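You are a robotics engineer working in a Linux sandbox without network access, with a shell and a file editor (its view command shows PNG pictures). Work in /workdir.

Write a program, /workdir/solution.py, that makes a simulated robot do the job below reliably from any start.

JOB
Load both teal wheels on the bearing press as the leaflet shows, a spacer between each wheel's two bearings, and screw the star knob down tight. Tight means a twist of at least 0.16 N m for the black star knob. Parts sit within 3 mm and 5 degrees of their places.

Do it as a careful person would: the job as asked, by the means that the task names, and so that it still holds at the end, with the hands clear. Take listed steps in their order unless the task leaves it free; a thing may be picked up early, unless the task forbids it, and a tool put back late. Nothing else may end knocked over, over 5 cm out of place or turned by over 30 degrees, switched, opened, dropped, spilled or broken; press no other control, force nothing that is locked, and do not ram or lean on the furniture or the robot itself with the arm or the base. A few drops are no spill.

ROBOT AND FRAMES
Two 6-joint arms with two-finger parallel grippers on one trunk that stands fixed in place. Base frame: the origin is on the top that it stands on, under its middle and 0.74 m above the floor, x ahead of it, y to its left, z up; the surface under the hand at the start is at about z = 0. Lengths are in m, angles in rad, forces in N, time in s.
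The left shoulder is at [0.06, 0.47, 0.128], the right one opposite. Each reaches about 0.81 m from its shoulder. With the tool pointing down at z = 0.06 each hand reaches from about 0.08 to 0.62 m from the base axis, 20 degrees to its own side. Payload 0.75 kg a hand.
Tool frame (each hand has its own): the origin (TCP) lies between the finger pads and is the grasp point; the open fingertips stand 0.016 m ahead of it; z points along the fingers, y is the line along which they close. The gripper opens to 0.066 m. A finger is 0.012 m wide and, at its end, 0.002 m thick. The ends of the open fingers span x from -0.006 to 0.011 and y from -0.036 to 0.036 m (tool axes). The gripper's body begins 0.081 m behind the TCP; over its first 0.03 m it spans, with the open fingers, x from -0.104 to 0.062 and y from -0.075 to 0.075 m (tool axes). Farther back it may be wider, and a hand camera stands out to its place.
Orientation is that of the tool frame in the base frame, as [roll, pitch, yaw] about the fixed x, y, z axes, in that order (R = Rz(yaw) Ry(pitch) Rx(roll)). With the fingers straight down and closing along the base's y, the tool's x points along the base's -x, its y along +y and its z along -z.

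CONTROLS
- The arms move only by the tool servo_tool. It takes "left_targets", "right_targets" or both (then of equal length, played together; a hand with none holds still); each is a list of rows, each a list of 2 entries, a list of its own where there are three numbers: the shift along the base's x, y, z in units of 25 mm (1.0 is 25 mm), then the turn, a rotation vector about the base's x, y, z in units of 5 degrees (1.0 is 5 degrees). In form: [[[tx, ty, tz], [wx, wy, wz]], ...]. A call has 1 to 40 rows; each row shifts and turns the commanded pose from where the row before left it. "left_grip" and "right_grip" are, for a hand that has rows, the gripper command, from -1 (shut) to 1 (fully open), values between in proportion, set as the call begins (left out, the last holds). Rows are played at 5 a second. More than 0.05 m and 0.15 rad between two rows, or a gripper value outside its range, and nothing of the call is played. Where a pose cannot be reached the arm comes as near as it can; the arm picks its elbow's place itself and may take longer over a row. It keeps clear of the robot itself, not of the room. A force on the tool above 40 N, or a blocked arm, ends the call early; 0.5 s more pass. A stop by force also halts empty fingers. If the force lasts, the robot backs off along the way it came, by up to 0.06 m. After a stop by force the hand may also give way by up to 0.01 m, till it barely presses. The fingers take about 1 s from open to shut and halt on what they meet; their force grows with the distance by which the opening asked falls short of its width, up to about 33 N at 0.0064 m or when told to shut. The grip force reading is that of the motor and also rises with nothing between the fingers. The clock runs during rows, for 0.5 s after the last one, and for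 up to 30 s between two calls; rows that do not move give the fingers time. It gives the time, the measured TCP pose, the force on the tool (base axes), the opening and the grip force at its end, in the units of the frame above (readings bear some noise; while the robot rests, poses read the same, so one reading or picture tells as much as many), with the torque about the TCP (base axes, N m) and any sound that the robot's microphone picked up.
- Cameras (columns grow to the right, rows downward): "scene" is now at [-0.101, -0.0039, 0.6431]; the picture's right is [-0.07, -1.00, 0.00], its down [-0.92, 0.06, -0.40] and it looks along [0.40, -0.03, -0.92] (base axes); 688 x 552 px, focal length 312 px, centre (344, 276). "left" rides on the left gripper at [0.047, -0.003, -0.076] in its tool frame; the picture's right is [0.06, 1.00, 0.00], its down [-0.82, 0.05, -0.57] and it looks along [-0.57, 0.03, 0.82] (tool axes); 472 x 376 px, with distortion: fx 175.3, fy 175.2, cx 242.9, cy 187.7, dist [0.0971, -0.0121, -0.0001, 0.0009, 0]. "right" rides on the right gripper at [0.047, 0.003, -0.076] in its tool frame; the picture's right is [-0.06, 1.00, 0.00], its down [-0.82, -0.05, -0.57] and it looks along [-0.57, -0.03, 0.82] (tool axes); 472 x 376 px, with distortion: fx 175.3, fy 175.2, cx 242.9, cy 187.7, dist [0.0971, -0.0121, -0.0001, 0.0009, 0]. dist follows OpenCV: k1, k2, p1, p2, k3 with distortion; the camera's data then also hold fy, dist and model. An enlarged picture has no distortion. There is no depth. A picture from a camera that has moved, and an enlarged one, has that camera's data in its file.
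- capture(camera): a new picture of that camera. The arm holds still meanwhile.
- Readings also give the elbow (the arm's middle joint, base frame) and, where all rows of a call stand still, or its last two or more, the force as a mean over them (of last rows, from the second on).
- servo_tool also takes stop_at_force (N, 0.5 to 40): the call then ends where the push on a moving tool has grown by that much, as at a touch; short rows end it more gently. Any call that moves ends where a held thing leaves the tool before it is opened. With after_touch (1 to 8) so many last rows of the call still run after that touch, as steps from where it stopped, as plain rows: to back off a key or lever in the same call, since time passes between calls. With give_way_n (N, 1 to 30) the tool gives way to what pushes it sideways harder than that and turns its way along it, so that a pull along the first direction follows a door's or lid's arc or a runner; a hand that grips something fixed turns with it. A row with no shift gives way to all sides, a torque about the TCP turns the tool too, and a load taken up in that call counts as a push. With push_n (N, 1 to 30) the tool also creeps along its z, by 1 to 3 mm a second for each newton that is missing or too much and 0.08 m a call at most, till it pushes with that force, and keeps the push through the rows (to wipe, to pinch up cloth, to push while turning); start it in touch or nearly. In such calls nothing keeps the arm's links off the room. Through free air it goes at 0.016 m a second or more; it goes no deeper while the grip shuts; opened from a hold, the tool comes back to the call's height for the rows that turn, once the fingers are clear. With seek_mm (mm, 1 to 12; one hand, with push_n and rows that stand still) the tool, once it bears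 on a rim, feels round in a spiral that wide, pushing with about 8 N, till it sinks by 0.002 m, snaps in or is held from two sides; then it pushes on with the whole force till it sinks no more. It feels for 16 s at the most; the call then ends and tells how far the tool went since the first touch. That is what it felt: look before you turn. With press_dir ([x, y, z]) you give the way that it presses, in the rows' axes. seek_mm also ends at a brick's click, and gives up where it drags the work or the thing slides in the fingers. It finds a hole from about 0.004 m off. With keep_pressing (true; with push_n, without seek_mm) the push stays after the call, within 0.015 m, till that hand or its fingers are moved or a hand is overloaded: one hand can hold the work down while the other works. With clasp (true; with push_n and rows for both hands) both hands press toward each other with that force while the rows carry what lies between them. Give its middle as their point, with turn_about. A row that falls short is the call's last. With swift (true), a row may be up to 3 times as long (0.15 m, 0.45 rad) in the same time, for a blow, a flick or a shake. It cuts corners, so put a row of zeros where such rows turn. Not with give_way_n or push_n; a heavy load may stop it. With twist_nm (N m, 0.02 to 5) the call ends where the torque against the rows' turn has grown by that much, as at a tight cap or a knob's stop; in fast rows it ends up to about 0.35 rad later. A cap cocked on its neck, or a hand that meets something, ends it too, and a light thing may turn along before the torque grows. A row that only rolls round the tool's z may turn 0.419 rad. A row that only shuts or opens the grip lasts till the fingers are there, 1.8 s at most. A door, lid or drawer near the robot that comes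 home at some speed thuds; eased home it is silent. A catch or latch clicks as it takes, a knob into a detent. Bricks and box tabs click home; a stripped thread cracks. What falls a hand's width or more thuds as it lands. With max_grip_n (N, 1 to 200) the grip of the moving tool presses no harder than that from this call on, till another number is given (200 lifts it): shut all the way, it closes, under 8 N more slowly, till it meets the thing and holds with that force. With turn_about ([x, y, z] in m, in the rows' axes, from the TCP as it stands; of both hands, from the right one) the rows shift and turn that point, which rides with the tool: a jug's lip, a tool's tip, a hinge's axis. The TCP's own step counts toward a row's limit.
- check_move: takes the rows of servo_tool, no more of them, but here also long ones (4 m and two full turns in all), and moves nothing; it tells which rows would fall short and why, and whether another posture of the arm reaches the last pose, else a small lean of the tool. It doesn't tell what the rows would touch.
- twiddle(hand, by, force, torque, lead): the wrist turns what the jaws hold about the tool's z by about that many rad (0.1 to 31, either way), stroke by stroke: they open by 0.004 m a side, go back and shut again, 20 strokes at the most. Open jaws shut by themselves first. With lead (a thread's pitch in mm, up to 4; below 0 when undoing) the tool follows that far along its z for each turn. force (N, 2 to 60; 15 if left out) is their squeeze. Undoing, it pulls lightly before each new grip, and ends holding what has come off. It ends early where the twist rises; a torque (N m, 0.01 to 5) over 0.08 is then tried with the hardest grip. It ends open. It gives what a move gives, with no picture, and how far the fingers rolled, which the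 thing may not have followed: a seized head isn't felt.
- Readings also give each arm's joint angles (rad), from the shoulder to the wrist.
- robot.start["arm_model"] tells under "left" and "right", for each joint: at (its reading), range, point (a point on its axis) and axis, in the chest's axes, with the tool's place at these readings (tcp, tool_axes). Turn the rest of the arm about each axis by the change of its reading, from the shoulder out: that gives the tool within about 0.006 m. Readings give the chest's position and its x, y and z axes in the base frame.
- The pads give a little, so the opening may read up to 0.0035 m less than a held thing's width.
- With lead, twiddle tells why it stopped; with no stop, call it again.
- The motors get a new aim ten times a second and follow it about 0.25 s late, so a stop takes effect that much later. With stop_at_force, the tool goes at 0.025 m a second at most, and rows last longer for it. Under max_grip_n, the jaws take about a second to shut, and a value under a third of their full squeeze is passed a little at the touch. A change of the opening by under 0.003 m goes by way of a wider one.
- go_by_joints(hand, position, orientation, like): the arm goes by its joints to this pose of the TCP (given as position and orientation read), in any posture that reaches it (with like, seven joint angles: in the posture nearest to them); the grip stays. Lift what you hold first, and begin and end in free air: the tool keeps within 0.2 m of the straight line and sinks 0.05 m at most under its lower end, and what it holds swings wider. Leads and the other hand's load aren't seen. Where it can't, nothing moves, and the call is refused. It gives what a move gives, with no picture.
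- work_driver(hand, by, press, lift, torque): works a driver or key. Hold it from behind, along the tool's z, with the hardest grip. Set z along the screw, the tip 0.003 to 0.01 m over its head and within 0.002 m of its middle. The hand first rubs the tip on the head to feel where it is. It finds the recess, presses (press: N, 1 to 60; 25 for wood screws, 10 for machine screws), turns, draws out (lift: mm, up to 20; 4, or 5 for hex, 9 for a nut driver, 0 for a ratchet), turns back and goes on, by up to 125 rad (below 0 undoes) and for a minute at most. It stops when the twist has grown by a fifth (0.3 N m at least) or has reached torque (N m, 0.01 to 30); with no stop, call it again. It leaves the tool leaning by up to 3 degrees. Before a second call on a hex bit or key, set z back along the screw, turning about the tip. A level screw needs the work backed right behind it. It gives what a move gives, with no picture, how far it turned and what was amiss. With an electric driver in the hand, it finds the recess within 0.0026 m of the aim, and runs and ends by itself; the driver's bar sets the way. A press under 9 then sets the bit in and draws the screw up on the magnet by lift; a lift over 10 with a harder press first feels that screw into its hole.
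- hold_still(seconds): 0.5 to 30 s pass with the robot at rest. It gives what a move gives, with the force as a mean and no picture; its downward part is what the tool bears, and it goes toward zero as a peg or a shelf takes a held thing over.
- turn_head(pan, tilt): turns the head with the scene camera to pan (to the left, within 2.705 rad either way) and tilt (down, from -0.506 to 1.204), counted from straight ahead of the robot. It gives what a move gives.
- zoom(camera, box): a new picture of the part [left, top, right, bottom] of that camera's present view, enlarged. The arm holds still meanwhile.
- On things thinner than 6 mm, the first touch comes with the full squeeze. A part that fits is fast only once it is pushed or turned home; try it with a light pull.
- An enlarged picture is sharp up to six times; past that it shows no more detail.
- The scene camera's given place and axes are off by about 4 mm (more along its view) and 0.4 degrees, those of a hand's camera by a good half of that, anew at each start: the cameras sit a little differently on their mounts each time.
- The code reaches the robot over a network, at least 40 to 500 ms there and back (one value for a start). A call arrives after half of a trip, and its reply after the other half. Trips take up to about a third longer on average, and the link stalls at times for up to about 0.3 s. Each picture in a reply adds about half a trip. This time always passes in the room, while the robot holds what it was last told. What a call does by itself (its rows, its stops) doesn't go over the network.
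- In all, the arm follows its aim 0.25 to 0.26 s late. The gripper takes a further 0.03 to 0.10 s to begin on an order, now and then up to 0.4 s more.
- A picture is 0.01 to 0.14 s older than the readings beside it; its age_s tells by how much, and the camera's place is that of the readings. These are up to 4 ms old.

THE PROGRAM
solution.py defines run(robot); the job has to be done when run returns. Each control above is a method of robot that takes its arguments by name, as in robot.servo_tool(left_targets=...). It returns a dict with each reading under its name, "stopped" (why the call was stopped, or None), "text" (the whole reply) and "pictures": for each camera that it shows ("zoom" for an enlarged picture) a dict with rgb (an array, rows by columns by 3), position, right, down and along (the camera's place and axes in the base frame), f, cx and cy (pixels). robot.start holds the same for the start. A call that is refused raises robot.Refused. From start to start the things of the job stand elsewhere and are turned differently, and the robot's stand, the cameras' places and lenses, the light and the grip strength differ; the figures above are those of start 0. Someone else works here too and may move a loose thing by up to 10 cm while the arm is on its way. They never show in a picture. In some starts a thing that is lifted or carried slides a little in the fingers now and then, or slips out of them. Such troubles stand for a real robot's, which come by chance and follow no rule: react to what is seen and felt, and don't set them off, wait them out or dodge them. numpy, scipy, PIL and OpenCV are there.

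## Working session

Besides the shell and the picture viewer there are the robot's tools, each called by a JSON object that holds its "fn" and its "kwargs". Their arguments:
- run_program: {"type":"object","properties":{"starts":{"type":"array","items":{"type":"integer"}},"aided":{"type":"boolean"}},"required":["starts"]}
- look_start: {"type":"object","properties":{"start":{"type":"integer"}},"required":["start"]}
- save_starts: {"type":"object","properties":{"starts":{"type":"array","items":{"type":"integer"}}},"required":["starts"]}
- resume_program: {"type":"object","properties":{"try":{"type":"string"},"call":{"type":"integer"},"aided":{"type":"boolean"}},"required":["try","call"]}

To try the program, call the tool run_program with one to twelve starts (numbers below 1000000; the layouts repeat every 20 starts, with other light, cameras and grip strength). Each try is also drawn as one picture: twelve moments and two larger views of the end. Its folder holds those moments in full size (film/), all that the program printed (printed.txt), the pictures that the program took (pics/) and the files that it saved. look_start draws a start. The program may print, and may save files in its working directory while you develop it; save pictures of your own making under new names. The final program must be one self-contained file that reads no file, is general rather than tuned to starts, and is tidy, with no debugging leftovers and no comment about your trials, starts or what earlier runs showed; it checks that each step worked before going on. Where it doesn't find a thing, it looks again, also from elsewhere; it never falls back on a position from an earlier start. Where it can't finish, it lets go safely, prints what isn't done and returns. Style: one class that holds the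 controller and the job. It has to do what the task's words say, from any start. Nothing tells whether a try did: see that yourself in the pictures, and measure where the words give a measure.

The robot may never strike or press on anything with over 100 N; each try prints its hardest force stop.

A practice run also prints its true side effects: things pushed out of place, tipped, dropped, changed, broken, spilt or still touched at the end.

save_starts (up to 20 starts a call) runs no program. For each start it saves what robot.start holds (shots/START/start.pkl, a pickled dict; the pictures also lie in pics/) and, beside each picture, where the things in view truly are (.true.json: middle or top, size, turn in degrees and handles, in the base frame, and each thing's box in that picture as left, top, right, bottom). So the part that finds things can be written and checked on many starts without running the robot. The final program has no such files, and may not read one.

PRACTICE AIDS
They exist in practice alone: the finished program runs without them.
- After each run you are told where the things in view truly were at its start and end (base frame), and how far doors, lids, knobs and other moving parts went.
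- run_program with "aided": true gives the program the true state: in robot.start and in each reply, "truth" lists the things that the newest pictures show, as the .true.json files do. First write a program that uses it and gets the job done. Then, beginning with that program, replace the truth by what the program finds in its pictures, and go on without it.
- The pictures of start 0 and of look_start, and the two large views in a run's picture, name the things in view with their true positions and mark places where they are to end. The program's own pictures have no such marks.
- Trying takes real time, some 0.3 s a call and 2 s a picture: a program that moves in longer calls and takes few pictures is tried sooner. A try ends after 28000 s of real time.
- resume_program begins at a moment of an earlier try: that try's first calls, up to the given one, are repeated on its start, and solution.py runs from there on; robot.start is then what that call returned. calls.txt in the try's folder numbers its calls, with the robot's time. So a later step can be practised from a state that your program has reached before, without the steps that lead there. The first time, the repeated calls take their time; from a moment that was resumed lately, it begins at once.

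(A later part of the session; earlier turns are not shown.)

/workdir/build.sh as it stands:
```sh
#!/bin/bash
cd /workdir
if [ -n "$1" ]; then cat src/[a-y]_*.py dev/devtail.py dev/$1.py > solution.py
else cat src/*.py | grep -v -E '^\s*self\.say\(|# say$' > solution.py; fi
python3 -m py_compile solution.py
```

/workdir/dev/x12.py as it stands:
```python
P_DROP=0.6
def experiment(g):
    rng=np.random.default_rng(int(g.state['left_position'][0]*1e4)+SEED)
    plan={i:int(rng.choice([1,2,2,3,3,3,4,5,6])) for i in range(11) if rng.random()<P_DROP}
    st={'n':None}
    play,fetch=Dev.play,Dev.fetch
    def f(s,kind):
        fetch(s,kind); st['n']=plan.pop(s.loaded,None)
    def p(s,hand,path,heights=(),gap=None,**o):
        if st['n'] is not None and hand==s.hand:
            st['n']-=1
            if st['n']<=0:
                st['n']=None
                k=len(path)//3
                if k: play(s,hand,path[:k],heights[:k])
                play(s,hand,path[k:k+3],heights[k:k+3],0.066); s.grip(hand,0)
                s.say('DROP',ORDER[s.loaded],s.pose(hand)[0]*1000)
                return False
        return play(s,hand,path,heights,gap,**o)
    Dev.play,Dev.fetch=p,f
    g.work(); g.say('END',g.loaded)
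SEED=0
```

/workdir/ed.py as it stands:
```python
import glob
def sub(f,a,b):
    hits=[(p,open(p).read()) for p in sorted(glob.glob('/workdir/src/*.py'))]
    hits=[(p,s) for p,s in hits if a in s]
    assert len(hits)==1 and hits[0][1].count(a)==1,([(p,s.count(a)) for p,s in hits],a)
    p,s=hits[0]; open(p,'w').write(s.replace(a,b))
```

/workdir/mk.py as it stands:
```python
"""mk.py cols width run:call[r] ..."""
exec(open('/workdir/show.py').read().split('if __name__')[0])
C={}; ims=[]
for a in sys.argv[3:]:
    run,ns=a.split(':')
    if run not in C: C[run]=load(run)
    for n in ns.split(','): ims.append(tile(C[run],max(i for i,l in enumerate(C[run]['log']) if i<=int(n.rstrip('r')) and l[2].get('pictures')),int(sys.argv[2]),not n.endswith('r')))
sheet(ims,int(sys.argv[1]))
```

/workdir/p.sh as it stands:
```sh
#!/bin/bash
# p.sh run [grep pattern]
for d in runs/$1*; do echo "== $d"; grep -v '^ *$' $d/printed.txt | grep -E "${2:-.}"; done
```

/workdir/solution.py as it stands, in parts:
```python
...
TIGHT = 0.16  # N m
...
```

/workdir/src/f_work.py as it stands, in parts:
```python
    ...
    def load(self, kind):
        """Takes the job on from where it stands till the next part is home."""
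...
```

```bash
cd /workdir && ./p.sh 042 'TROUBLE|SET DOWN|FOUND|entered [-0-4]\.|end/face|knob on rod|seek| rod \[.*\] \[|STOP.*(held|40)|proud|release at .* [12]$' | cut -c1-160; ./p.sh 042 'stroke' | awk '/==/{print}/stroke/{printf "%s ", $(NF-1)}END{print ""}'; ./p.sh 042 'on rod spacer' | cut -c1-100
```

```text
== runs/042_start222
[21 44s] left rod [320.2   41.74 128.21] [-0.74 -1.06 -2.18]
[31 64s] right rod [316.45  35.34 130.34] [ 0.49 -0.3  -0.84]
[66 137s] release at 10.9 2
[94 187s] release at 0.1 1
[312 560s] release at -1.8 1
[396 696s] SET DOWN [135. -30.  16.] lean 27
  [433] STOP servo_tool stopped in row 5 (left hand): it sank and bears again, or is held from
[433 800s] seek [ 0.5 -2.2 -2.1] sunk 1.9 found at [  3.54  -1.26 -14.08]
[443 830s] knob on rod [ 0.9  -1.49 16.78] 0.63
[443 830s]   end/face 0.14011241 0.21757068
[511 1042s] knob on rod [ 0.91 -1.27 10.03] 0.61
[511 1042s]   end/face 0.40739572 0.23768745
== runs/042_start225
[21 47s] left rod [247.96 -21.32 128.63] [ 1.56 -1.13 -0.46]
[29 65s] right rod [246.98 -14.88 130.44] [-1.85  0.37  0.7 ]
[137 266s] release at -0.8 1
[206 406s] TROUBLE the drift doesn't show where it should be
[245 484s] release at 53.1 2
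[467 908s] seek [ 0.8  0.  -1.6] sunk 3.5 found at [  1.33   0.01 -12.49]
[477 938s] knob on rod [ 1.05  1.44 14.  ] 0.65
[477 938s]   end/face 0.12975593 0.15359844
[546 1159s] knob on rod [1.09 1.52 7.56] 0.63
[546 1159s]   end/face 0.53746885 0.18255068
== runs/042_start226
[21 43s] left rod [235.64 -16.78 128.31] [ 0.08 -0.15 -0.29]
[30 62s] right rod [241.86 -25.02 129.09] [ 0.54 -2.12  3.61]
[98 178s] release at -0.0 1
[134 236s] release at -2.7 1
[251 439s] release at 0.3 1
[322 552s] release at -1.1 1
  [432] STOP servo_tool stopped in row 5 (right hand): it sank and bears again, or is held fro
[432 750s] seek [ 1.6  1.4 -2.1] sunk 1.0 found at [  3.28  -0.46 -15.05]
[442 778s] knob on rod [ 2.17  0.18 16.92] 0.68
[442 778s]   end/face 0.11302791 0.12959391
[504 968s] knob on rod [ 2.24  0.08 10.46] 0.65
[504 968s]   end/face 0.3680556 0.17246865
== runs/042_start230
[21 42s] left rod [302.32  38.3  126.26] [-0.29 -2.56 -0.41]
[31 62s] right rod [300.21  26.83 126.26] [-1.03 -1.86  1.29]
[267 479s] release at 3.7 2
[373 636s] entered 3.0 aim [-0.3  -0.63]
[374 636s] TROUBLE the bearing doesn't show where it should be
[388 659s] TROUBLE the bearing doesn't show where it should be
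[398 665s] SET DOWN [ 135. -270.    7.] lean 27
[423 724s] release at 7.5 1
[476 799s] SET DOWN [160. 120.  16.] lean 26
[512 890s] seek [ 0.4  0.4 -1.3] sunk -2.9 found at [  0.84  -2.03 -18.93]
[522 918s] knob on rod [ 2.2  -0.76 20.09] 0.61
[522 918s]   end/face 0.10774967 0.18302737
[585 1113s] knob on rod [ 2.31 -1.14 14.21] 0.67
[585 1113s]   end/face 0.4027767 0.20825456
== runs/042_start239
[21 44s] left rod [285.99  23.24 131.78] [0.25 1.16 2.74]
[30 62s] right rod [287.1   29.56 133.08] [-0.8   0.91  0.57]
[205 386s] release at -0.9 1
[240 444s] release at -0.7 1
[275 502s] release at -0.1 1
[431 766s] SET DOWN [135. -30.  16.] lean 26
  [464] STOP servo_tool stopped in row 5 (left hand): it sank and bears again, or is held from
[464 857s] seek [-0.2 -1.7 -1.1] sunk 3.7 found at [  2.83   0.08 -12.34]
[474 886s] knob on rod [-0.12 -1.77 13.92] 0.67
[474 886s]   end/face 0.14858086 0.21439607
[536 1085s] knob on rod [-0.22 -2.12  7.48] 0.66
[536 1085s]   end/face 0.30638754 0.20469023
== runs/042_start222
0.03 0.06 0.09 0.03 0.07 0.05 0.05 0.31 == runs/042_start225
0.08 0.09 0.03 0.07 0.06 0.09 0.05 0.33 == runs/042_start226
0.05 0.06 0.05 0.07 0.09 0.04 0.08 0.32 == runs/042_start230
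0.05 0.08 0.05 0.06 0.09 0.06 0.09 0.32 == runs/042_start239
0.04 0.06 0.06 -0.01 0.05 0.07 0.08 0.34 
== runs/042_start222
[100 196s] on rod spacer [-1.46  1.33  6.38] 0.65 ray -1.2
[275 497s] on rod spacer [-1.85 -1.32  5.74] 0.70 ray -1.5
== runs/042_start225
[90 181s] on rod spacer [-2.25 -1.59  6.97] 0.64 ray -2.7
[315 612s] on rod spacer [-1.34  1.78  4.67] 0.62 ray -2.5
== runs/042_start226
[104 186s] on rod spacer [-0.93 -1.52  5.99] 0.65 ray -0.3
[291 500s] on rod spacer [-1.81  1.61  5.54] 0.60 ray -1.7
== runs/042_start230
[105 193s] on rod spacer [-1.56  1.54  6.39] 0.64 ray -2.1
[303 534s] on rod spacer [-1.91 -1.8   6.31] 0.64 ray -1.5
== runs/042_start239
[93 177s] on rod spacer [-1.42  0.98  4.74] 0.66 ray -1.5
[281 509s] on rod spacer [-1.25 -1.17  3.98] 0.68 ray -1.3
```

```bash
cd /workdir && ./p.sh 042_start225 | sed -n '/^\[18[0-9] /,/^\[26[0-9] /p' | cut -c1-150 | head -60; ./p.sh 042_start230 | sed -n '/^\[35[0-9] /,/^\[43[0-9] /p' | cut -c1-150 | head -60
```

```text
[180 347s] on rod bearing [-1.03  0.5   6.39] 0.81 ray 2.4
[193 378s]   tip [0. 0.] 0.75
[194 378s] on rod bearing [-0.9   0.92  1.87] 0.80 ray -3.0
[194 378s] --- drift right [ 202.91 -413.01   26.  ] tilt [-1.49  2.4 ]
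[202 400s]   examine drift [ 199.98 -410.64   24.9 ] tilt [-1.89  1.13] 0.92
[203 400s]   az 248 False
Step 5: the drift doesn't show where it should be.
[206 406s] TROUBLE the drift doesn't show where it should be
[217 418s] survey [254.  -19.   42.5] wh[336 192] dr[ 292 -385] dr[110   0] be[ 211 -149] be[211 111] sp[211 232] kn[ 287 -341]
[217 418s] --- drift right [ 292.45 -385.02   26.  ] tilt [-1.67  1.4 ]
[221 437s]   examine drift [ 287.7  -380.12   26.36] tilt [-1.08  0.15] 0.85
[222 437s]   az 291 False
[227 446s]   down [-1.09 -0.77 -1.04]
[230 451s] held [-0.65 -0.05 -1.14] [-2.45 -0.48] 28.5
[236 464s]   tip [3.2 2.2] 0.75
[239 470s]   tip [0.7 0. ] 0.52 off part [  0.5    0.06 -23.57]
[240 474s] entered 6.7 aim [-0.27 -0.65]
  [241] STOP servo_tool stopped in row 3 (right hand): the force on the tool changed by as muc
  [243] STOP servo_tool stopped in row 3 (right hand): the force on the tool changed by as muc
  [245] STOP servo_tool stopped in row 3 (right hand): the force on the tool changed by as muc
[245 484s] release at 53.1 2
[251 494s]   tip [-0.6  0.2] 0.78
[252 494s] on rod drift [-0.43 -0.92  0.89] 0.59 ray -2.3
[252 494s] --- bearing right [ 211.2 -149.4   29. ] tilt [0. 0.]
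[257 504s]   examine bearing [ 199.55 -144.87   30.75] tilt [0.52 0.22] 1.00
[258 504s]   az 36 False
[261 511s]   down [0.23 0.53 0.29]
[352 604s]   examine bearing [ 254.39 -106.58   27.75] tilt [-0.03  0.89] 1.00
[353 604s]   az 34 False
[358 612s]   down [-0.79  0.27  0.36]
[361 616s] held [ 1.44 -0.02  1.21] [ 0.15 -0.34] 21.1
[365 622s]   tip [ 0.  -0.2] 0.74
[367 624s]   tip [0.3 0.1] 0.46 off part [  0.93   0.12 -13.41]
[372 633s]   tip [0.1 0.7] 0.52 off part [  0.65   0.53 -15.36]
[373 636s] entered 3.0 aim [-0.3  -0.63]
Step 9: the bearing doesn't show where it should be.
[374 636s] TROUBLE the bearing doesn't show where it should be
[383 642s] survey [296.   32.   42.5] dr[155 -51] kn[ 329 -289]
[386 656s]   tip [ 0.2 -0.1] 0.69
Step 9: the bearing doesn't show where it should be.
[388 659s] TROUBLE the bearing doesn't show where it should be
[397 665s] survey [296.   31.   42.5] dr[158 -52] kn[ 329 -289]
[398 665s] SET DOWN [ 135. -270.    7.] lean 27
  [401] STOP servo_tool stopped in row 12 (right hand): the force on the tool changed by as mu
[403 690s] --- bearing right [ 135. -270.    7.] tilt [ 0. -0.]
[407 696s]   examine bearing [ 131.68 -270.55    4.22] tilt [0.17 0.91] 1.00
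[408 696s]   az 371 False
  [411] STOP servo_tool stopped in row 7 (right hand): the force on the tool changed by as muc
[411 702s]   down [-0.72  0.17  1.15]
[414 706s] held [ 0.35 -0.06  1.09] [0.34 0.  ] 20.7
[418 714s]   tip [-0.6 -0.4] 0.72
[420 717s]   tip [0.9 0.2] 0.47 off part [  0.93   0.37 -14.38]
[421 720s] entered 12.2 aim [-0.3  -0.63]
[423 724s] release at 7.5 1
[428 730s]   tip [-1.3 -0.4] 0.70
[429 730s] on rod bearing [-0.68 -0.19  0.05] 0.80 ray -2.0
[429 730s] --- drift right [158.04 -52.12  14.  ] tilt [-2.19  0.25]
[434 738s]   examine drift [160.44 -59.79  10.67] tilt [-3.57 -2.45] 1.00
```

```bash
cd /workdir && cp -r src src_042 && sed -i 's/^P_DROP=.*/P_DROP=0.4/' dev/x12.py && ./build.sh x12 && echo built
```

```text
built
```

{"fn": "run_program", "kwargs": {"starts": [224,228,231,235]}}

```text
start 224: the program ran to its end; ended at 1388 s after 755 calls; force stops 0; side effects: none; picture: runs/043_start224/film.png
truly, at the start (base frame, m): bearing press middle [0.251, -0.02, 0.071], turned -90.0 degrees; blue sealed bearing middle [0.206, 0.11, 0.026], turned -90.0 degrees; bearing spacer middle [0.206, 0.23, 0.027], turned -90.0 degrees; teal stunt wheel middle [0.331, 0.19, 0.042], turned -90.0 degrees; blue sealed bearing middle [0.206, 0.17, 0.026], turned -90.0 degrees; red press drift middle [0.343, 0.3, 0.019], turned -92.0 degrees; blue sealed bearing middle [0.206, -0.15, 0.026], turned -90.0 degrees; bearing spacer middle [0.206, -0.27, 0.027], turned -90.0 degrees; teal stunt wheel middle [0.331, -0.23, 0.042], turned -90.0 degrees; blue sealed bearing middle [0.206, -0.21, 0.026], turned -90.0 degrees; red press drift middle [0.122, -0.329, 0.007], turned 157.0 degrees; black star knob middle [0.297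, -0.348, 0.023], turned -151.0 degrees; wheel press kit board middle [0.311, -0.02, 0.018], turned -90.0 degrees; wheel press leaflet middle [0.576, -0.02, 0.133], turned -90.0 degrees; threadlock dropper middle [0.326, -0.56, 0.039], turned 90.0 degrees; purple stunt peg middle [0.416, -0.56, 0.025], turned 90.0 degrees
truly, at the end (base frame, m): bearing press middle [0.251, -0.02, 0.071], turned -90.0 degrees; blue sealed bearing middle [0.251, -0.02, 0.062], turned -23.0 degrees; bearing spacer middle [0.251, -0.02, 0.092], turned -95.0 degrees; teal stunt wheel middle [0.251, -0.02, 0.092], turned -19.0 degrees; blue sealed bearing middle [0.251, -0.02, 0.1], turned 115.0 degrees; red press drift middle [0.251, -0.02, 0.111], turned 88.0 degrees; blue sealed bearing middle [0.251, -0.02, 0.083], turned -89.0 degrees; bearing spacer middle [0.251, -0.02, 0.054], turned -56.0 degrees; teal stunt wheel middle [0.251, -0.02, 0.054], turned -45.0 degrees; blue sealed bearing middle [0.251, -0.02, 0.045], turned -67.0 degrees; red press drift middle [0.251, -0.02, 0.073], turned -108.0 degrees; black star knob middle [0.251, -0.02, 0.127], turned -32.0 degrees; lube dropper middle [0.326, 0.51, 0.039], turned 90.0 degrees; threadlock dropper middle [0.326, -0.56, 0.039], turned 90.0 degrees; teal stunt peg middle [0.416, 0.51, 0.025], turned 90.0 degrees; paste pot middle [0.226, 0.515, 0.021], turned -100.0 degrees
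   end/face 0.77676946 0.21534114
Both wheels are loaded and the knob is tight.
[755 1388s] END 11

start 228: the program ran to its end; ended at 1084 s after 794 calls; force stops 0; side effects: none; picture: runs/043_start228/film.png
truly, at the start (base frame, m): bearing press middle [0.246, 0.012, 0.071], turned -90.0 degrees; blue sealed bearing middle [0.202, 0.143, 0.026], turned -90.0 degrees; bearing spacer middle [0.203, 0.263, 0.027], turned -91.0 degrees; teal stunt wheel middle [0.328, 0.222, 0.042], turned -90.0 degrees; blue sealed bearing middle [0.203, 0.203, 0.026], turned -90.0 degrees; red press drift middle [0.222, 0.368, 0.019], turned 151.0 degrees; blue sealed bearing middle [0.2, -0.117, 0.026], turned -90.0 degrees; bearing spacer middle [0.199, -0.237, 0.027], turned -91.0 degrees; teal stunt wheel middle [0.324, -0.198, 0.042], turned -90.0 degrees; blue sealed bearing middle [0.199, -0.177, 0.026], turned -90.0 degrees; red press drift middle [0.183, -0.347, 0.019], turned -153.0 degrees; black star knob middle [0.273, -0.308, 0.026], turned -90.0 degrees; wheel press kit board middle [0.306, 0.012, 0.018], turned -90.0 degrees; wheel press leaflet middle [0.576, 0.03, 0.133], turned -90.0 degrees
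truly, at the end (base frame, m): bearing press middle [0.246, 0.012, 0.071], turned -90.0 degrees; blue sealed bearing middle [0.202, 0.143, 0.026], turned -90.0 degrees; teal stunt wheel middle [0.246, 0.012, 0.054], turned -134.0 degrees; red press drift middle [0.222, 0.368, 0.019], turned 151.0 degrees; blue sealed bearing middle [0.2, -0.117, 0.026], turned -90.0 degrees; bearing spacer middle [0.199, -0.237, 0.027], turned -90.0 degrees; teal stunt wheel middle [0.324, -0.198, 0.042], turned -90.0 degrees; red press drift middle [0.183, -0.347, 0.019], turned -153.0 degrees; black star knob middle [0.273, -0.308, 0.026], turned -90.0 degrees; threadlock dropper middle [0.326, -0.51, 0.039], turned 90.0 degrees; purple stunt peg middle [0.416, -0.51, 0.025], turned 90.0 degrees; grease pot middle [0.226, -0.505, 0.023], turned -100.0 degrees; lube dropper middle [0.326, 0.56, 0.039], turned 90.0 degrees; purple stunt peg middle [0.476, -0.505, 0.025], turned 90.0 degrees; teal stunt peg middle [0.416, 0.56, 0.025], turned 90.0 degrees; paste pot middle [0.226, 0.565, 0.021], turned -100.0 degrees
r, wheel, bearing, drift, knob still to be put on, and the knob to be tightened.
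[794 1084s] END 3

start 231: the program ran to its end; ended at 1788 s after 1096 calls; force stops 0; side effects: none; picture: runs/043_start231/film.png
truly, at the start (base frame, m): bearing press middle [0.29, 0.014, 0.071], turned -91.0 degrees; blue sealed bearing middle [0.247, 0.145, 0.026], turned -91.0 degrees; bearing spacer middle [0.248, 0.265, 0.027], turned -91.0 degrees; teal stunt wheel middle [0.373, 0.223, 0.042], turned -91.0 degrees; blue sealed bearing middle [0.247, 0.205, 0.026], turned -91.0 degrees; red press drift middle [0.403, 0.082, 0.019], turned -14.0 degrees; blue sealed bearing middle [0.244, -0.115, 0.026], turned -91.0 degrees; bearing spacer middle [0.242, -0.235, 0.027], turned -91.0 degrees; teal stunt wheel middle [0.368, -0.197, 0.042], turned -91.0 degrees; blue sealed bearing middle [0.243, -0.175, 0.026], turned -91.0 degrees; red press drift middle [0.201, -0.33, 0.019], turned 20.0 degrees; black star knob middle [0.315, -0.325, 0.022], turned 90.0 degrees; wheel press kit board middle [0.35, 0.013, 0.018], turned -91.0 degrees; wheel press leaflet middle [0.637, -0.026, 0.133], turned -90.0 degrees
truly, at the end (base frame, m): bearing press middle [0.29, 0.014, 0.071], turned -91.0 degrees; blue sealed bearing middle [0.29, 0.014, 0.083], turned -107.0 degrees; bearing spacer middle [0.29, 0.014, 0.054], turned -115.0 degrees; teal stunt wheel middle [0.29, 0.014, 0.054], turned -110.0 degrees; blue sealed bearing middle [0.29, 0.014, 0.045], turned -108.0 degrees; red press drift middle [0.403, 0.082, 0.019], turned -14.0 degrees; blue sealed bearing middle [0.27, -0.001, 0.105], turned -83.0 degrees; bearing spacer middle [0.29, 0.014, 0.092], turned 177.0 degrees; teal stunt wheel middle [0.29, 0.015,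 0.092], turned 73.0 degrees; blue sealed bearing middle [0.29, 0.014, 0.062], turned -77.0 degrees; red press drift middle [0.29, 0.014, 0.073], turned 101.0 degrees; black star knob middle [0.315, -0.325, 0.022], turned 90.0 degrees; lube dropper middle [0.376, 0.51, 0.039], turned 90.0 degrees; paste pot middle [0.276, 0.515, 0.021], turned -100.0 degrees; threadlock dropper middle [0.376, -0.56, 0.039], turned 90.0 degrees; grease pot middle [0.276, -0.555, 0.023], turned -100.0 degrees
ot done: bearing, drift, knob still to be put on, and the knob to be tightened.
[1096 1788s] END 8

start 235: the program ran to its end; ended at 1964 s after 1255 calls; force stops 0; side effects: none; picture: runs/043_start235/film.png
truly, at the start (base frame, m): bearing press middle [0.239, 0.015, 0.071], turned -91.0 degrees; blue sealed bearing middle [0.196, 0.146, 0.026], turned -91.0 degrees; bearing spacer middle [0.197, 0.266, 0.027], turned -91.0 degrees; teal stunt wheel middle [0.322, 0.224, 0.042], turned -91.0 degrees; blue sealed bearing middle [0.197, 0.206, 0.026], turned -91.0 degrees; red press drift middle [0.266, 0.324, 0.019], turned -57.0 degrees; blue sealed bearing middle [0.192, -0.114, 0.026], turned -91.0 degrees; teal stunt wheel middle [0.316, -0.196, 0.042], turned -91.0 degrees; blue sealed bearing middle [0.191, -0.174, 0.026], turned -91.0 degrees; red press drift middle [0.332, -0.106, 0.019], turned 84.0 degrees; black star knob middle [0.265, -0.305, 0.026], turned -91.0 degrees; wheel press kit board middle [0.299, 0.014, 0.018], turned -91.0 degrees; wheel press leaflet middle [0.588, -0.007, 0.133], turned -90.0 degrees
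truly, at the end (base frame, m): bearing press middle [0.239, 0.015, 0.071], turned -91.0 degrees; blue sealed bearing middle [0.257, 0.03, 0.032], turned -84.0 degrees; bearing spacer middle [0.239, 0.015, 0.092], turned 139.0 degrees; teal stunt wheel middle [0.239, 0.015, 0.054], turned -135.0 degrees; blue sealed bearing middle [0.239, 0.015, 0.045], turned -71.0 degrees; red press drift middle [0.239, 0.015, 0.073], turned -149.0 degrees; blue sealed bearing middle [0.239, 0.015, 0.083], turned -43.0 degrees; teal stunt wheel middle [0.239, 0.015, 0.092], turned -47.0 degrees; red press drift middle [0.332, -0.106, 0.019], turned 84.0 degrees; black star knob middle [0.265, -0.305, 0.026], turned -91.0 degrees; lube dropper middle [0.326, 0.51, 0.039], turned 90.0 degrees; threadlock dropper middle [0.326, -0.56, 0.039], turned 90.0 degrees; teal stunt peg middle [0.416, 0.51, 0.025], turned 90.0 degrees; paste pot middle [0.226, 0.515, 0.021], turned -100.0 degrees; purple stunt peg middle [0.416, -0.56, 0.025], turned 90.0 degrees; grease pot middle [0.226, -0.555, 0.023], turned -100.0 degrees
ot done: bearing, drift, knob still to be put on, and the knob to be tightened.
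[1255 1964s] END 8
```

```bash
cd /workdir && ./p.sh 043 'DROP|TROUBLE|SET DOWN|FOUND|--- |on rod|proud' | cut -c1-150 | awk '/==/{print;next}{print}' | grep -v '^ *\[ *-\?0\.' | head -220
```

```text
== runs/043_start224
[29 59s] --- bearing right [ 208.2 -208.8   29. ] tilt [0. 0.]
[61 115s] on rod bearing [-0.6   0.59  0.11] 0.80 ray -0.2
[61 115s] --- spacer right [ 208.  -268.5   32. ] tilt [0. 0.]
[96 173s] on rod spacer [-1.95 -0.85  5.98] 0.69 ray -1.8
[96 173s] --- wheel right [ 332. -228.   52.] tilt [0. 0.]
[139 236s] on rod wheel [-0.67  0.13 -2.07] 0.94 ray -3.6
[139 236s] --- bearing left [208.8 172.8  29. ] tilt [0. 0.]
[160 275s] DROP bearing [227.6   7.7 169.4]
[160 275s] TROUBLE the arm was stopped on its way
[174 297s] on rod bearing [  1.78  -1.65 -12.74] 0.39 ray -5.5
[216 351s] FOUND {'kind': 'bearing', 'place': array([0.21, 0.09, 0.03]), 'lying': True, 'axes': array([[ 0.72,  0.69,  0.  ],
[216 351s] --- bearing left [201.69  90.17  26.95] tilt [0. 0.]
[252 419s] on rod bearing [-0.23  0.04  1.68] 0.80 ray 1.0
[252 419s] --- drift right [ 123.78 -327.73   14.  ] tilt [-2.09  2.45]
[291 493s] on rod drift [-0.52 -0.11  0.23] 0.62 ray -1.3
[291 493s] --- bearing right [ 208.2 -148.8   29. ] tilt [0. 0.]
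[324 540s] on rod bearing [-0.49 -0.06 -0.09] 0.81 ray -1.4
[324 540s] --- spacer left [208.5 232.5  32. ] tilt [0. 0.]
[366 610s] on rod spacer [-0.86  1.19  3.44] 0.62 ray -0.5
[366 610s] --- wheel left [334. 194.  52.] tilt [0. 0.]
[394 655s] DROP wheel [223.4   9.  185.7]
[394 655s] TROUBLE the arm was stopped on its way
[406 672s] on rod wheel [-2.1  -1.04  9.95] 0.11 ray 6.5
[406 672s] --- wheel left [156.  34.  52.] tilt [0. 0.]
[449 755s] on rod wheel [-0.55  0.3   0.09] 0.97 ray -1.5
[449 755s] --- bearing left [195.6  98.4  29. ] tilt [0. 0.]
[488 825s] on rod bearing [-0.01  0.15 -0.7 ] 0.80 ray -1.0
[488 825s] --- drift left [347.46 303.82  26.  ] tilt [-2.8  -1.18]
[508 858s] DROP drift [299.8 124.1 198.2]
[508 858s] TROUBLE the arm was stopped on its way
[522 878s] on rod drift [-1.72  1.27  0.5 ] 0.29 ray -4.4
[522 878s] --- drift left [335.08 237.21  26.  ] tilt [-2.78 -0.8 ]
[552 922s] on rod drift [-1.07  0.86  1.38] 0.73 ray -1.7
[552 922s] --- knob right [ 302.32 -347.54   32.  ] tilt [24.12 -5.55]
[571 958s] TROUBLE the looks at the knob don't agree
[582 973s] --- knob right [ 302.32 -347.52   32.  ] tilt [23.97 -5.45]
[601 1009s] DROP knob [ 308.4 -200.9  205.4]
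[601 1009s] TROUBLE the arm was stopped on its way
[613 1026s] knob on rod [ -6.11  -0.68 -10.28] 0.37
[613 1026s] --- knob right [ 307.69 -273.95   32.  ] tilt [-0.62  0.08]
[634 1060s] SET DOWN [ 110. -240.   16.] lean 26
[639 1074s] --- knob right [ 110. -240.   16.] tilt [0. 0.]
[673 1147s] knob on rod [ 0.9   1.6  13.02] 0.66
[754 1380s] knob on rod [0.38 1.   3.88] 0.59
== runs/043_start228
[30 62s] --- bearing left [202.8 208.2  29. ] tilt [0. 0.]
[59 116s] on rod bearing [-1.18  1.15  2.81] 0.81 ray -3.9
[59 116s] --- spacer left [202.5 268.5  32. ] tilt [0. 0.]
[95 172s] on rod spacer [-1.83  2.    6.86] 0.65 ray -3.3
[95 172s] --- wheel left [326. 226.  52.] tilt [0. 0.]
[143 242s] on rod wheel [-1.29  0.91  1.68] 0.94 ray -4.0
[143 242s] --- bearing right [ 198.  -170.4   29. ] tilt [0. 0.]
[168 287s] DROP bearing [237.   10.6 162.2]
[168 287s] TROUBLE the arm was stopped on its way
[181 304s] on rod bearing [  0.88   0.6  -10.01] 0.23 ray -6.4
[323 488s] TROUBLE a bearing is nowhere to be seen
[335 502s] on rod bearing [ 0.72  0.63 -9.32] 0.25 ray -5.7
[478 680s] TROUBLE a bearing is nowhere to be seen
[490 696s] on rod bearing [ 0.64  0.44 -7.98] 0.30 ray -5.1
[638 883s] TROUBLE a bearing is nowhere to be seen
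[650 898s] on rod bearing [  1.08   0.9  -11.22] 0.23 ray -6.1
[793 1081s] TROUBLE a bearing is nowhere to be seen
== runs/043_start231
[29 61s] --- bearing left [249.6 199.2  29. ] tilt [0. 0.]
[60 120s] on rod bearing [ 0.04 -0.2   0.05] 0.81 ray 0.6
[60 120s] --- spacer left [249.5 258.5  32. ] tilt [0. 0.]
[91 177s] on rod spacer [-0.92  0.87  3.78] 0.62 ray -0.8
[91 177s] --- wheel left [372. 216.  52.] tilt [0. 0.]
[120 226s] DROP wheel [259.6  40.2 182.9]
[120 226s] TROUBLE the arm was stopped on its way
[132 245s] on rod wheel [-3.19  2.32  1.62] 0.10 ray -11.6
[132 245s] --- wheel left [276.  28.  52.] tilt [0. 0.]
[174 315s] on rod wheel [-0.37  0.21 -0.11] 0.95 ray -1.6
[174 315s] --- bearing right [ 245.4 -178.8   29. ] tilt [0. 0.]
[213 384s] on rod bearing [-0.89 -0.08  6.09] 0.81 ray 3.5
[227 412s] on rod bearing [-0.64 -0.93  1.37] 0.81 ray -2.5
[227 412s] --- drift right [ 203.53 -332.9    26.  ] tilt [-2.03  1.95]
[245 445s] DROP drift [ 241.5 -244.1  228.8]
[245 445s] TROUBLE the arm was stopped on its way
[260 469s] on rod drift [-1.84 -2.74 10.37] 0.31 ray -0.1
[316 558s] FOUND {'kind': 'drift', 'place': array([0.4 , 0.08, 0.03]), 'axes': array([[ 1.  , -0.01,  0.01],
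[316 558s] --- drift right [ 214.13 -306.34   26.  ] tilt [-2.2  1.8]
[358 633s] on rod drift [-0.5  -0.94  2.67] 0.58 ray -0.8
[358 633s] --- bearing left [248.4 139.8  29. ] tilt [0. 0.]
[389 687s] on rod bearing [ 0.02  0.09 -0.43] 0.80 ray -0.6
[389 687s] --- spacer right [ 244.  -238.5   32. ] tilt [0. 0.]
[413 731s] DROP spacer [262.2 -85.7 189.9]
[413 731s] TROUBLE the arm was stopped on its way
[426 750s] on rod spacer [-1.31 -2.18 41.94] 0.20 ray 36.1
[431 754s] FOUND {'kind': 'spacer', 'place': array([ 0.25, -0.14,  0.02]), 'lying': True, 'axes': array([[ 0.34,  0.94,  0.  ],
[431 754s] --- spacer right [ 249.61 -137.27   20.56] tilt [0. 0.]
[463 826s] SET DOWN [ 160. -330.   10.] lean -33
[471 851s] --- spacer right [ 160. -330.   10.] tilt [0. 0.]
[509 918s] on rod spacer [-1.53 -2.58  7.06] 0.68 ray -1.8
[509 918s] --- wheel right [ 368. -200.   52.] tilt [0. 0.]
[534 960s] DROP wheel [259.1 -16.8 175.3]
[534 960s] TROUBLE the arm was stopped on its way
[547 978s] on rod wheel [ 0.51  0.79 14.31] 0.10 ray 16.5
[560 993s] FOUND {'kind': 'wheel', 'place': array([ 0.27, -0.  ,  0.1 ]), 'axes': array([[ 0.98, -0.03, -0.19],
[560 993s] --- wheel left [267.11  -8.19 104.37] tilt [-10.92  -7.95]
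[606 1078s] on rod wheel [-0.16  0.24 -0.52] 0.96 ray -1.1
[606 1078s] --- bearing right [ 246.  -118.8   29. ] tilt [0. 0.]
[631 1122s] DROP bearing [262.4 -11.5 167.8]
[631 1122s] TROUBLE the arm was stopped on its way
[645 1144s] on rod bearing [  0.53   1.56 -11.54] 0.42 ray -6.9
[660 1159s] FOUND {'kind': 'bearing', 'place': array([0.27, 0.  , 0.11]), 'axes': array([[ 0.98, -0.01, -0.18],
[660 1159s] --- bearing left [269.02  -4.53 112.9 ] tilt [-10.52 -11.88]
[671 1182s] TROUBLE the bearing doesn't show where it should be
[686 1211s] on rod bearing [ 0.24  0.13 -0.08] 0.13 ray 0.7
[701 1226s] FOUND {'kind': 'bearing', 'place': array([0.28, 0.01, 0.11]), 'axes': array([[ 0.98, -0.03, -0.21],
[701 1226s] --- bearing right [270.3   -0.16 108.02] tilt [-11.94 -14.05]
[706 1238s] TROUBLE the bearing isn't where it was
[719 1258s] on rod bearing [-0.56 -1.31 -2.89] 0.13 ray -6.6
[734 1273s] FOUND {'kind': 'bearing', 'place': array([0.28, 0.01, 0.11]), 'axes': array([[ 0.98, -0.03, -0.21],
[734 1273s] --- bearing left [271.52  -1.22 110.71] tilt [-11.95 -13.59]
[748 1308s] TROUBLE the bearing isn't where it was
[761 1329s] on rod bearing [  0.44   1.32 -10.85] 0.38 ray -6.9
[896 1511s] TROUBLE a bearing is nowhere to be seen
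[909 1529s] on rod bearing [ 1.43 -1.13 -2.31] 0.21 ray -1.0
[1049 1710s] TROUBLE a bearing is nowhere to be seen
[1061 1727s] on rod bearing [-0.69 -0.32  8.35] 0.14 ray 6.4
[1076 1742s] FOUND {'kind': 'bearing', 'place': array([0.28, 0.01, 0.1 ]), 'axes': array([[ 0.97, -0.01, -0.25],
[1076 1742s] --- bearing right [274.03   7.73 104.63] tilt [-14.22 -18.19]
[1092 1775s] TROUBLE the fingers didn't get down beside the bearing
== runs/043_start235
[29 64s] --- bearing left [201.6 200.4  29. ] tilt [0. 0.]
[48 104s] DROP bearing [215.1  37.2 174.7]
[48 104s] TROUBLE the arm was stopped on its way
[61 126s] on rod bearing [-1.02  0.04 68.76] 0.07 ray 66.3
[61 126s] --- bearing left [229.8  27.   29. ] tilt [0. 0.]
[93 177s] on rod bearing [-0.48 -0.03  0.72] 0.80 ray -0.9
[93 177s] --- spacer right [ 196.5 -239.    32. ] tilt [0. 0.]
[112 216s] DROP spacer [199.1 -75.6 185.4]
[112 216s] TROUBLE the arm was stopped on its way
[125 238s] on rod spacer [-0.62 -0.03 -0.19] 0.11 ray -1.2
[130 243s] FOUND {'kind': 'spacer', 'place': array([ 0.21, -0.14,  0.03]), 'lying': True, 'axes': array([[ 0.9 ,  0.44,  0.  ],
[130 243s] --- spacer right [ 213.47 -146.04   29.39] tilt [0. 0.]
[148 281s] SET DOWN [ 210. -360.   22.] lean -33
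[155 305s] --- spacer right [ 210. -360.   22.] tilt [ 0. -0.]
[189 368s] on rod spacer [-1.24 -2.31  7.48] 0.66 ray -1.9
[189 368s] --- wheel left [326. 218.  52.] tilt [0. 0.]
[234 446s] on rod wheel [ 0.31  0.05 -1.86] 0.96 ray -1.2
[234 446s] --- bearing right [ 198.  -179.4   29. ] tilt [0. 0.]
[256 488s] DROP bearing [224.5  12.7 138.5]
[268 508s] on rod bearing [-0.46 -0.    4.92] 0.80 ray 3.8
[279 530s] on rod bearing [-0.53 -0.52  0.67] 0.80 ray -2.0
[279 530s] --- drift left [270.97 317.97  26.  ] tilt [-2.61 -1.43]
[303 573s] DROP drift [230.1  20.7 145.2]
[315 593s] on rod drift [-0.39  0.63  2.08] 0.62 ray -0.3
[315 593s] --- bearing left [201.6 141.   29. ] tilt [0. 0.]
[339 632s] DROP bearing [233.1  21.5 158.8]
[339 632s] TROUBLE the arm was stopped on its way
[352 653s] on rod bearing [ 0.53 -0.16  4.7 ] 0.12 ray 6.4
[405 715s] FOUND {'kind': 'bearing', 'place': array([ 0.2 , -0.11,  0.04]), 'axes': array([[ 1.  , -0.  , -0.05],
[405 715s] --- bearing right [ 206.11 -122.34   36.37] tilt [-2.64 -8.31]
[420 743s] TROUBLE the bearing doesn't show where it should be
[435 768s] on rod bearing [ 2.14 -0.65 32.76] 0.11 ray 36.7
[463 784s] FOUND {'kind': 'bearing', 'place': array([0.26, 0.03, 0.04]), 'axes': array([[ 1.  ,  0.  ,  0.02],
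[463 784s] --- bearing left [262.95  25.23  36.15] tilt [ 0.93 -0.77]
[470 805s] TROUBLE the bearing isn't where it was
[485 836s] on rod bearing [ 2.3   0.24 32.01] 0.14 ray 35.9
[537 899s] FOUND {'kind': 'bearing', 'place': array([ 0.19, -0.11,  0.04]), 'axes': array([[ 1.  , -0.01, -0.08],
[537 899s] --- bearing right [ 203.97 -121.36   35.15] tilt [-4.74 -7.09]
[567 948s] on rod bearing [-0.59 -0.38  0.44] 0.80 ray -1.7
[567 948s] --- spacer left [201. 260.  32.] tilt [0. 0.]
[587 984s] DROP spacer [208.2 110.3 190.9]
[587 984s] TROUBLE the arm was stopped on its way
[600 1004s] on rod spacer [ 0.5  -0.67 -4.84] 0.20 ray -2.6
[600 1004s] --- spacer left [258.5 102.5  32. ] tilt [0. 0.]
[630 1052s] on rod spacer [-2.29  0.96  5.52] 0.65 ray -1.9
[630 1052s] --- wheel right [ 322. -200.   52.] tilt [0. 0.]
[665 1108s] on rod wheel [-0.41 -0.37 -1.01] 0.99 ray -2.6
[797 1303s] TROUBLE a bearing is nowhere to be seen
[937 1505s] TROUBLE a bearing is nowhere to be seen
[1077 1706s] TROUBLE a bearing is nowhere to be seen
[1212 1898s] TROUBLE a bearing is nowhere to be seen
[1245 1927s] FOUND {'kind': 'bearing', 'place': array([0.22, 0.02, 0.12]), 'lying': True, 'axes': array([[-0.05,  1.  ,  0.  ],
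[1245 1927s] --- bearing left [220.    15.9  122.64] tilt [0. 0.]
[1252 1948s] TROUBLE the bearing isn't where it was
```

```bash
cd /workdir && cat > t36.py <<'E'
import pickle,glob,numpy as np,sys
np.set_printoptions(precision=0,suppress=True)
tot=0
for run in sorted(glob.glob('runs/0[2-4]*')):
    if int(run[5:8])<25: continue
    try: txt=open(run+'/printed.txt').read(); D=pickle.load(open(run+'/log.pkl','rb'))
    except Exception: continue
    if 'DROP' in txt: continue
    tot+=1; L=D['log']; ev=[]
    try: press=pickle.loads(D['end'])['press']['place']
    except Exception: continue
    for i,(n,k,r) in enumerate(L):
        if i and r.get('stopped') and 'held thing left' in r['stopped']:
            h='left' if 'left hand' in r['stopped'] else 'right'
            p=np.array(r[h+'_position']); ev.append('%d %s d=%.0f z=%.0f gap=%.0f'%(i,r['tag'],np.linalg.norm((p-press)[:2])*1000,p[2]*1000,L[i-1][2].get(h+'_finger_gap',0)*1000))
    if ev: print(run[5:],txt.split('END')[-1].strip()[:3],ev)
print(tot,'runs')
E
python3 t36.py
```

```text
025_start104 [13 ['114 survey d=201 z=94 gap=0']
025_start106 [13 ['299 put7 d=157 z=215 gap=31']
031_start142 [13 ['375 pick8 d=158 z=56 gap=21']
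031_start157 9 ['130 put2 d=11 z=173 gap=0']
035_start162 11 ['393 put8 d=157 z=175 gap=0']
036_start183 11 ['601 pick9 d=156 z=71 gap=28']
038_start201 11 ['602 knob d=10 z=188 gap=34']
038_start209 11 ['40 pick0 d=192 z=79 gap=20', '449 knob d=1 z=156 gap=35']
038_start211 11 ['354 pick7 d=221 z=92 gap=31']
039_start212 10 ['113 put2 d=222 z=204 gap=0']
039_start213 5 ['460 check1 d=13 z=111 gap=12', '1243 put5 d=141 z=214 gap=0']
039_start214 11 ['415 survey d=353 z=79 gap=0', '477 knob d=386 z=201 gap=0']
039_start215 11 ['415 knob d=13 z=205 gap=0']
039_start216 10 ['586 knob d=15 z=156 gap=36']
040_start216 11 ['108 put2 d=226 z=194 gap=0']
040_start217 11 ['403 survey d=112 z=65 gap=0']
46 runs
```

```bash
cd /workdir && python3 mk.py 4 400 043_start228:181r,186r,190r,194r 043_start231:645r,660,665,671,706,748,1076,1088
```

```text
(no output)
```

View /workdir/m.png

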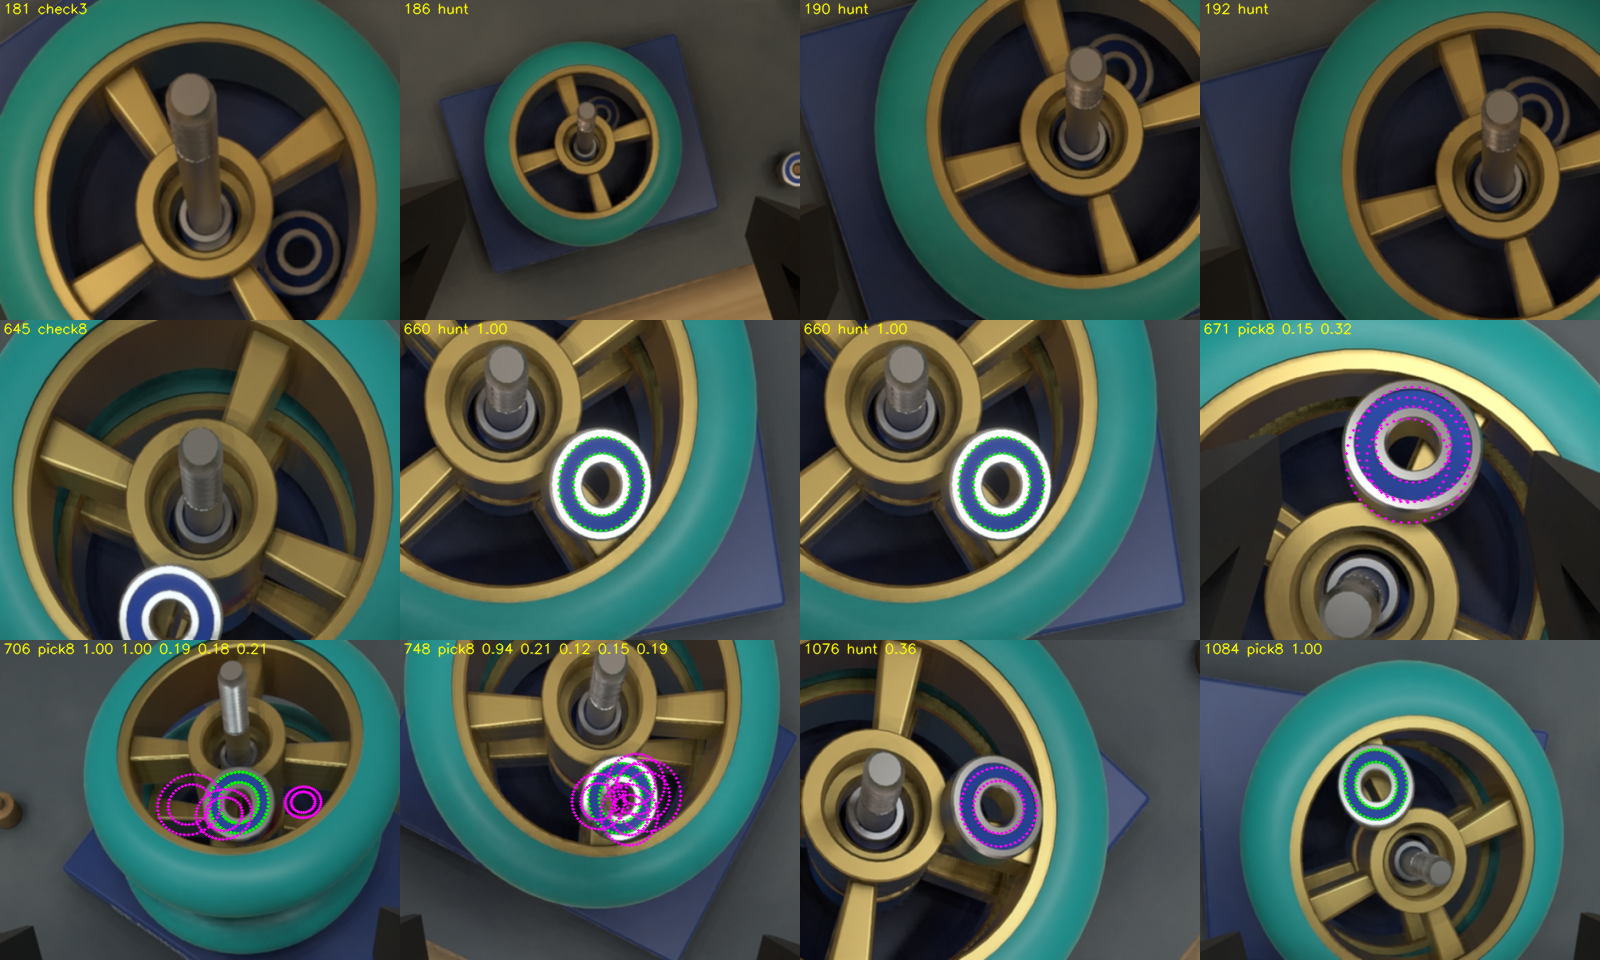

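```bash
cd /workdir && cat > patch44.py <<'E'
from ed import sub
sub('','''np.median(free or 0) >''','''np.median(free or TIGHT / 2) >''')
E
python3 patch44.py && ./build.sh && wc solution.py && (python3 -m pyflakes solution.py 2>&1 | head; awk 'length>125{print FILENAME": "FNR": "length}' solution.py; grep -n -i -E 'say|tag|debug|trial|start [0-9]|pickle|open\(' solution.py); sed -n '/# -* picking/,$p' solution.py | sed -n '1,130p'
```

```text
 1458 10219 80027 solution.py
python3.13: No module named pyflakes
520:        """Draws a shape's edges onto those in a picture. Loose (mm), tilt and twist (degrees) say how
    # ---------------------------------------------------------------- picking

    def choose(self, things, lean, hands):
        """The hand, the thing and the lean that make the best grasp; None if there is none."""
        choices = [(self.grasp_cost(hand, thing, lean, self.obstacles(thing)), hand, thing, lean)
                   for thing in things for hand in hands]
        cost, *choice = min(choices, key=lambda choice: choice[0], default=[np.inf])
        return choice if cost < np.inf else None

    def reaches_rod(self, hand, lean, spare=0.012):
        tip = self.press["place"] + ROD * UP
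        beyond = spare * unit(flat(tip - self.shoulder(hand)))
        return self.posture(hand, np.r_[(tip + beyond)[:2], TRAVEL], tool_axes(self.outward(hand, tip), lean)) is not None

    def offset(self, hand):
        """How far from its place on the map a hand sees the press."""
        return self.rod[hand]["tip"] - self.press["place"] - ROD * UP if hand in self.rod else np.zeros(3)

    def recognise(self, hand, view, kind, place, axes=np.eye(3)):
        """The loose part of a kind that a hand's picture shows at a place; None if there is none.
        One on its side is given as if it stood, with its x along its true axis, for a grasp across its middle."""
        place, axes, share = self.examine(view, kind, place, axes)
        offset, eye = self.offset(hand), view["eye"]
        middle = place - HEIGHT[kind] / 2 * axes[:, 2]
        if share < SURE[kind] or self.hides(self.press["place"] + offset, 0.01, eye, middle):
            return None
        floor = self.floor_at(middle - offset) + offset[2]
        if kind in ROLLERS and on_side(axes):
            middle = at_height(eye, middle, floor + RADIUS[kind])
            colour = self.colour_at(view, middle, 2)
            if share < 0.62 or kind != "drift" and np.ptp(colour) > 0.35 * colour.max():
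                return None
            return {"kind": kind, "place": middle + (DEPTH[kind] - GIRTH) * UP, "lying": True,
                    "axes": turn(UP * np.arctan2(axes[1, 2], axes[0, 2]))}
        if kind == "spacer":
            # It is too small to tell its distance well by its size, so what it stands on gives its height.
            on_peg = floor - offset[2] < PEG and place[2] - HEIGHT[kind] - offset[2] > PEG - 7 * MM
            place, axes = at_height(eye, place, (PEG + offset[2] if on_peg else floor) + HEIGHT[kind]), np.eye(3)
        return {"kind": kind, "place": place, "axes": axes}

    def hunt(self, kind):
        """Looks for a part from above with the hands' cameras, first where it was last had, and puts it on the map."""
        collar = self.press["place"]
        last = collar if self.left_at is None else self.left_at
        cells = plane(np.zeros(3), (0.13, 0.27, 0.41), np.arange(-0.42, 0.43, 0.14)).reshape(-1, 3)
        spots = [flat(last), flat(collar), *sorted(cells, key=lambda cell: np.linalg.norm(cell - last))]
        for spot, floor in zip(spots, [BOARD[2], self.floor_at(collar)] + [BOARD[2]] * len(cells)):
            guess = {"kind": kind, "place": spot + (floor + HEIGHT[kind]) * UP, "axes": np.eye(3)}
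            hand = min(HANDS, key=lambda hand: np.linalg.norm(spot - self.shoulder(hand)))
            self.take_over(hand)
            tool = self.lookdown(hand, spot)
            if tool is None:
                continue
            view, offset = self.look(hand, guess["place"], 0.1), flat(self.offset(hand))
            for place, _ in self.clues(view, kind, guess["place"], 0.08)[:6]:
                if self.unmapped(kind, place - offset):
                    thing = self.recognise(hand, self.look(hand, place, 0.005 + 1.6 * RADIUS[kind]), kind, place)
                    if thing and self.unmapped(kind, thing["place"] - offset):
                        thing["place"] = thing["place"] - offset
                        self.things = [other for other in self.things
                                       if other["kind"] != "peg" or not covers(thing, other["place"], 0)] + [thing]
                        return True
        return False

    def unmapped(self, kind, place):
        """Whether a part of a kind at this place would be one that isn't on the map."""
        return self.on_bench(place) and not any(covers(other, place, 0.005) for other in self.things
                                                if other["kind"] in (kind, "knob", *ROLLERS))

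    def lookdown(self, hand, spot):
        """Brings a hand's camera high over a spot; returns None if the arm can't get there."""
        for side in (0, 1, -1, 2, -2):
            azimuth = self.outward(hand, spot) + 0.9 * side + self.sidestep()
            place, tool = flat(spot - 0.05 * heading(azimuth)) + (TRAVEL + 0.01) * UP, tool_axes(azimuth, LEAN)
            joints = self.posture(hand, place, tool)
            wide = gripper_points(0.066)
            if (joints is not None and not self.crowding(place + wide[:, :3] @ tool.T, wide[:, 3], self.obstacles())
                    and self.allowed(hand, [joints])):
                self.travel(hand, place, tool, gap=0.066)
                return tool
        return None

    def take_over(self, hand):
        """Gets the other hand out of the way, and this one ready to work over the kit."""
        self.park(HANDS[hand == "left"])
        self.rise(hand)
        self.level[hand] = self.kit_level[hand]

    def candidates(self, kind):
        """The parts to choose from: the one that was dropped or set down, else all of the kind."""
        if self.missing(kind) and (self.left_at is not None or not any(thing["kind"] == kind for thing in self.things)):
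            if not self.hunt(kind):
                self.troubles += 1  # a search of the whole bench counts for two tries
                raise RuntimeError(f"a {kind} is nowhere to be seen")
        things = [thing for thing in self.things if thing["kind"] == kind]
        if self.left_at is None:
            return things
        return [min(things, key=lambda thing: apart(thing["place"], self.left_at))]

    def held_lean(self):
        """The lean of the tool at which the held part would stand upright."""
        axis = self.hold[1][:, 2]
        return np.arctan2(axis[0], -axis[2])

    def fetch(self, kind):
        """Gets a part upright into a hand that reaches the rod. One that lay on its side, is in the wrong
        hand or keeps failing is set down and taken anew."""
        lean = 0 if kind == "knob" else LEAN
        able = [hand for hand in self.rod if self.reaches_rod(hand, lean)]
        able = [hand for hand in able if self.reaches_rod(hand, lean, 0.025)] or able
        if not able:
            raise RuntimeError("no hand reaches the rod")
        failing = bool(self.tried) and self.troubles % 3 == 2
        for _ in range(3):
            if not self.holding(kind):
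                things = self.candidates(kind)
                choice = not failing and self.choose(things, lean, able) or self.choose(things, LEAN, HANDS)
                if not choice:
                    raise RuntimeError(f"no {kind} is in reach")
                self.pick(*choice)
            if self.hand in able and abs(self.held_lean() - lean) < 12 * DEG and not failing:
                return
            self.set_down(kind, self.hand if self.hand in able else able[0], lean)
            failing = False
        raise RuntimeError(f"the {kind} doesn't come to sit well in the fingers")

    def sight_part(self, hand, thing, tool):
        """Looks at a part from above; returns it as the hand sees it."""
        kind, guess = thing["kind"], thing["place"]
        self.travel(hand, self.lookout(thing, tool), tool, 4 * MM, gap=0.066)
```

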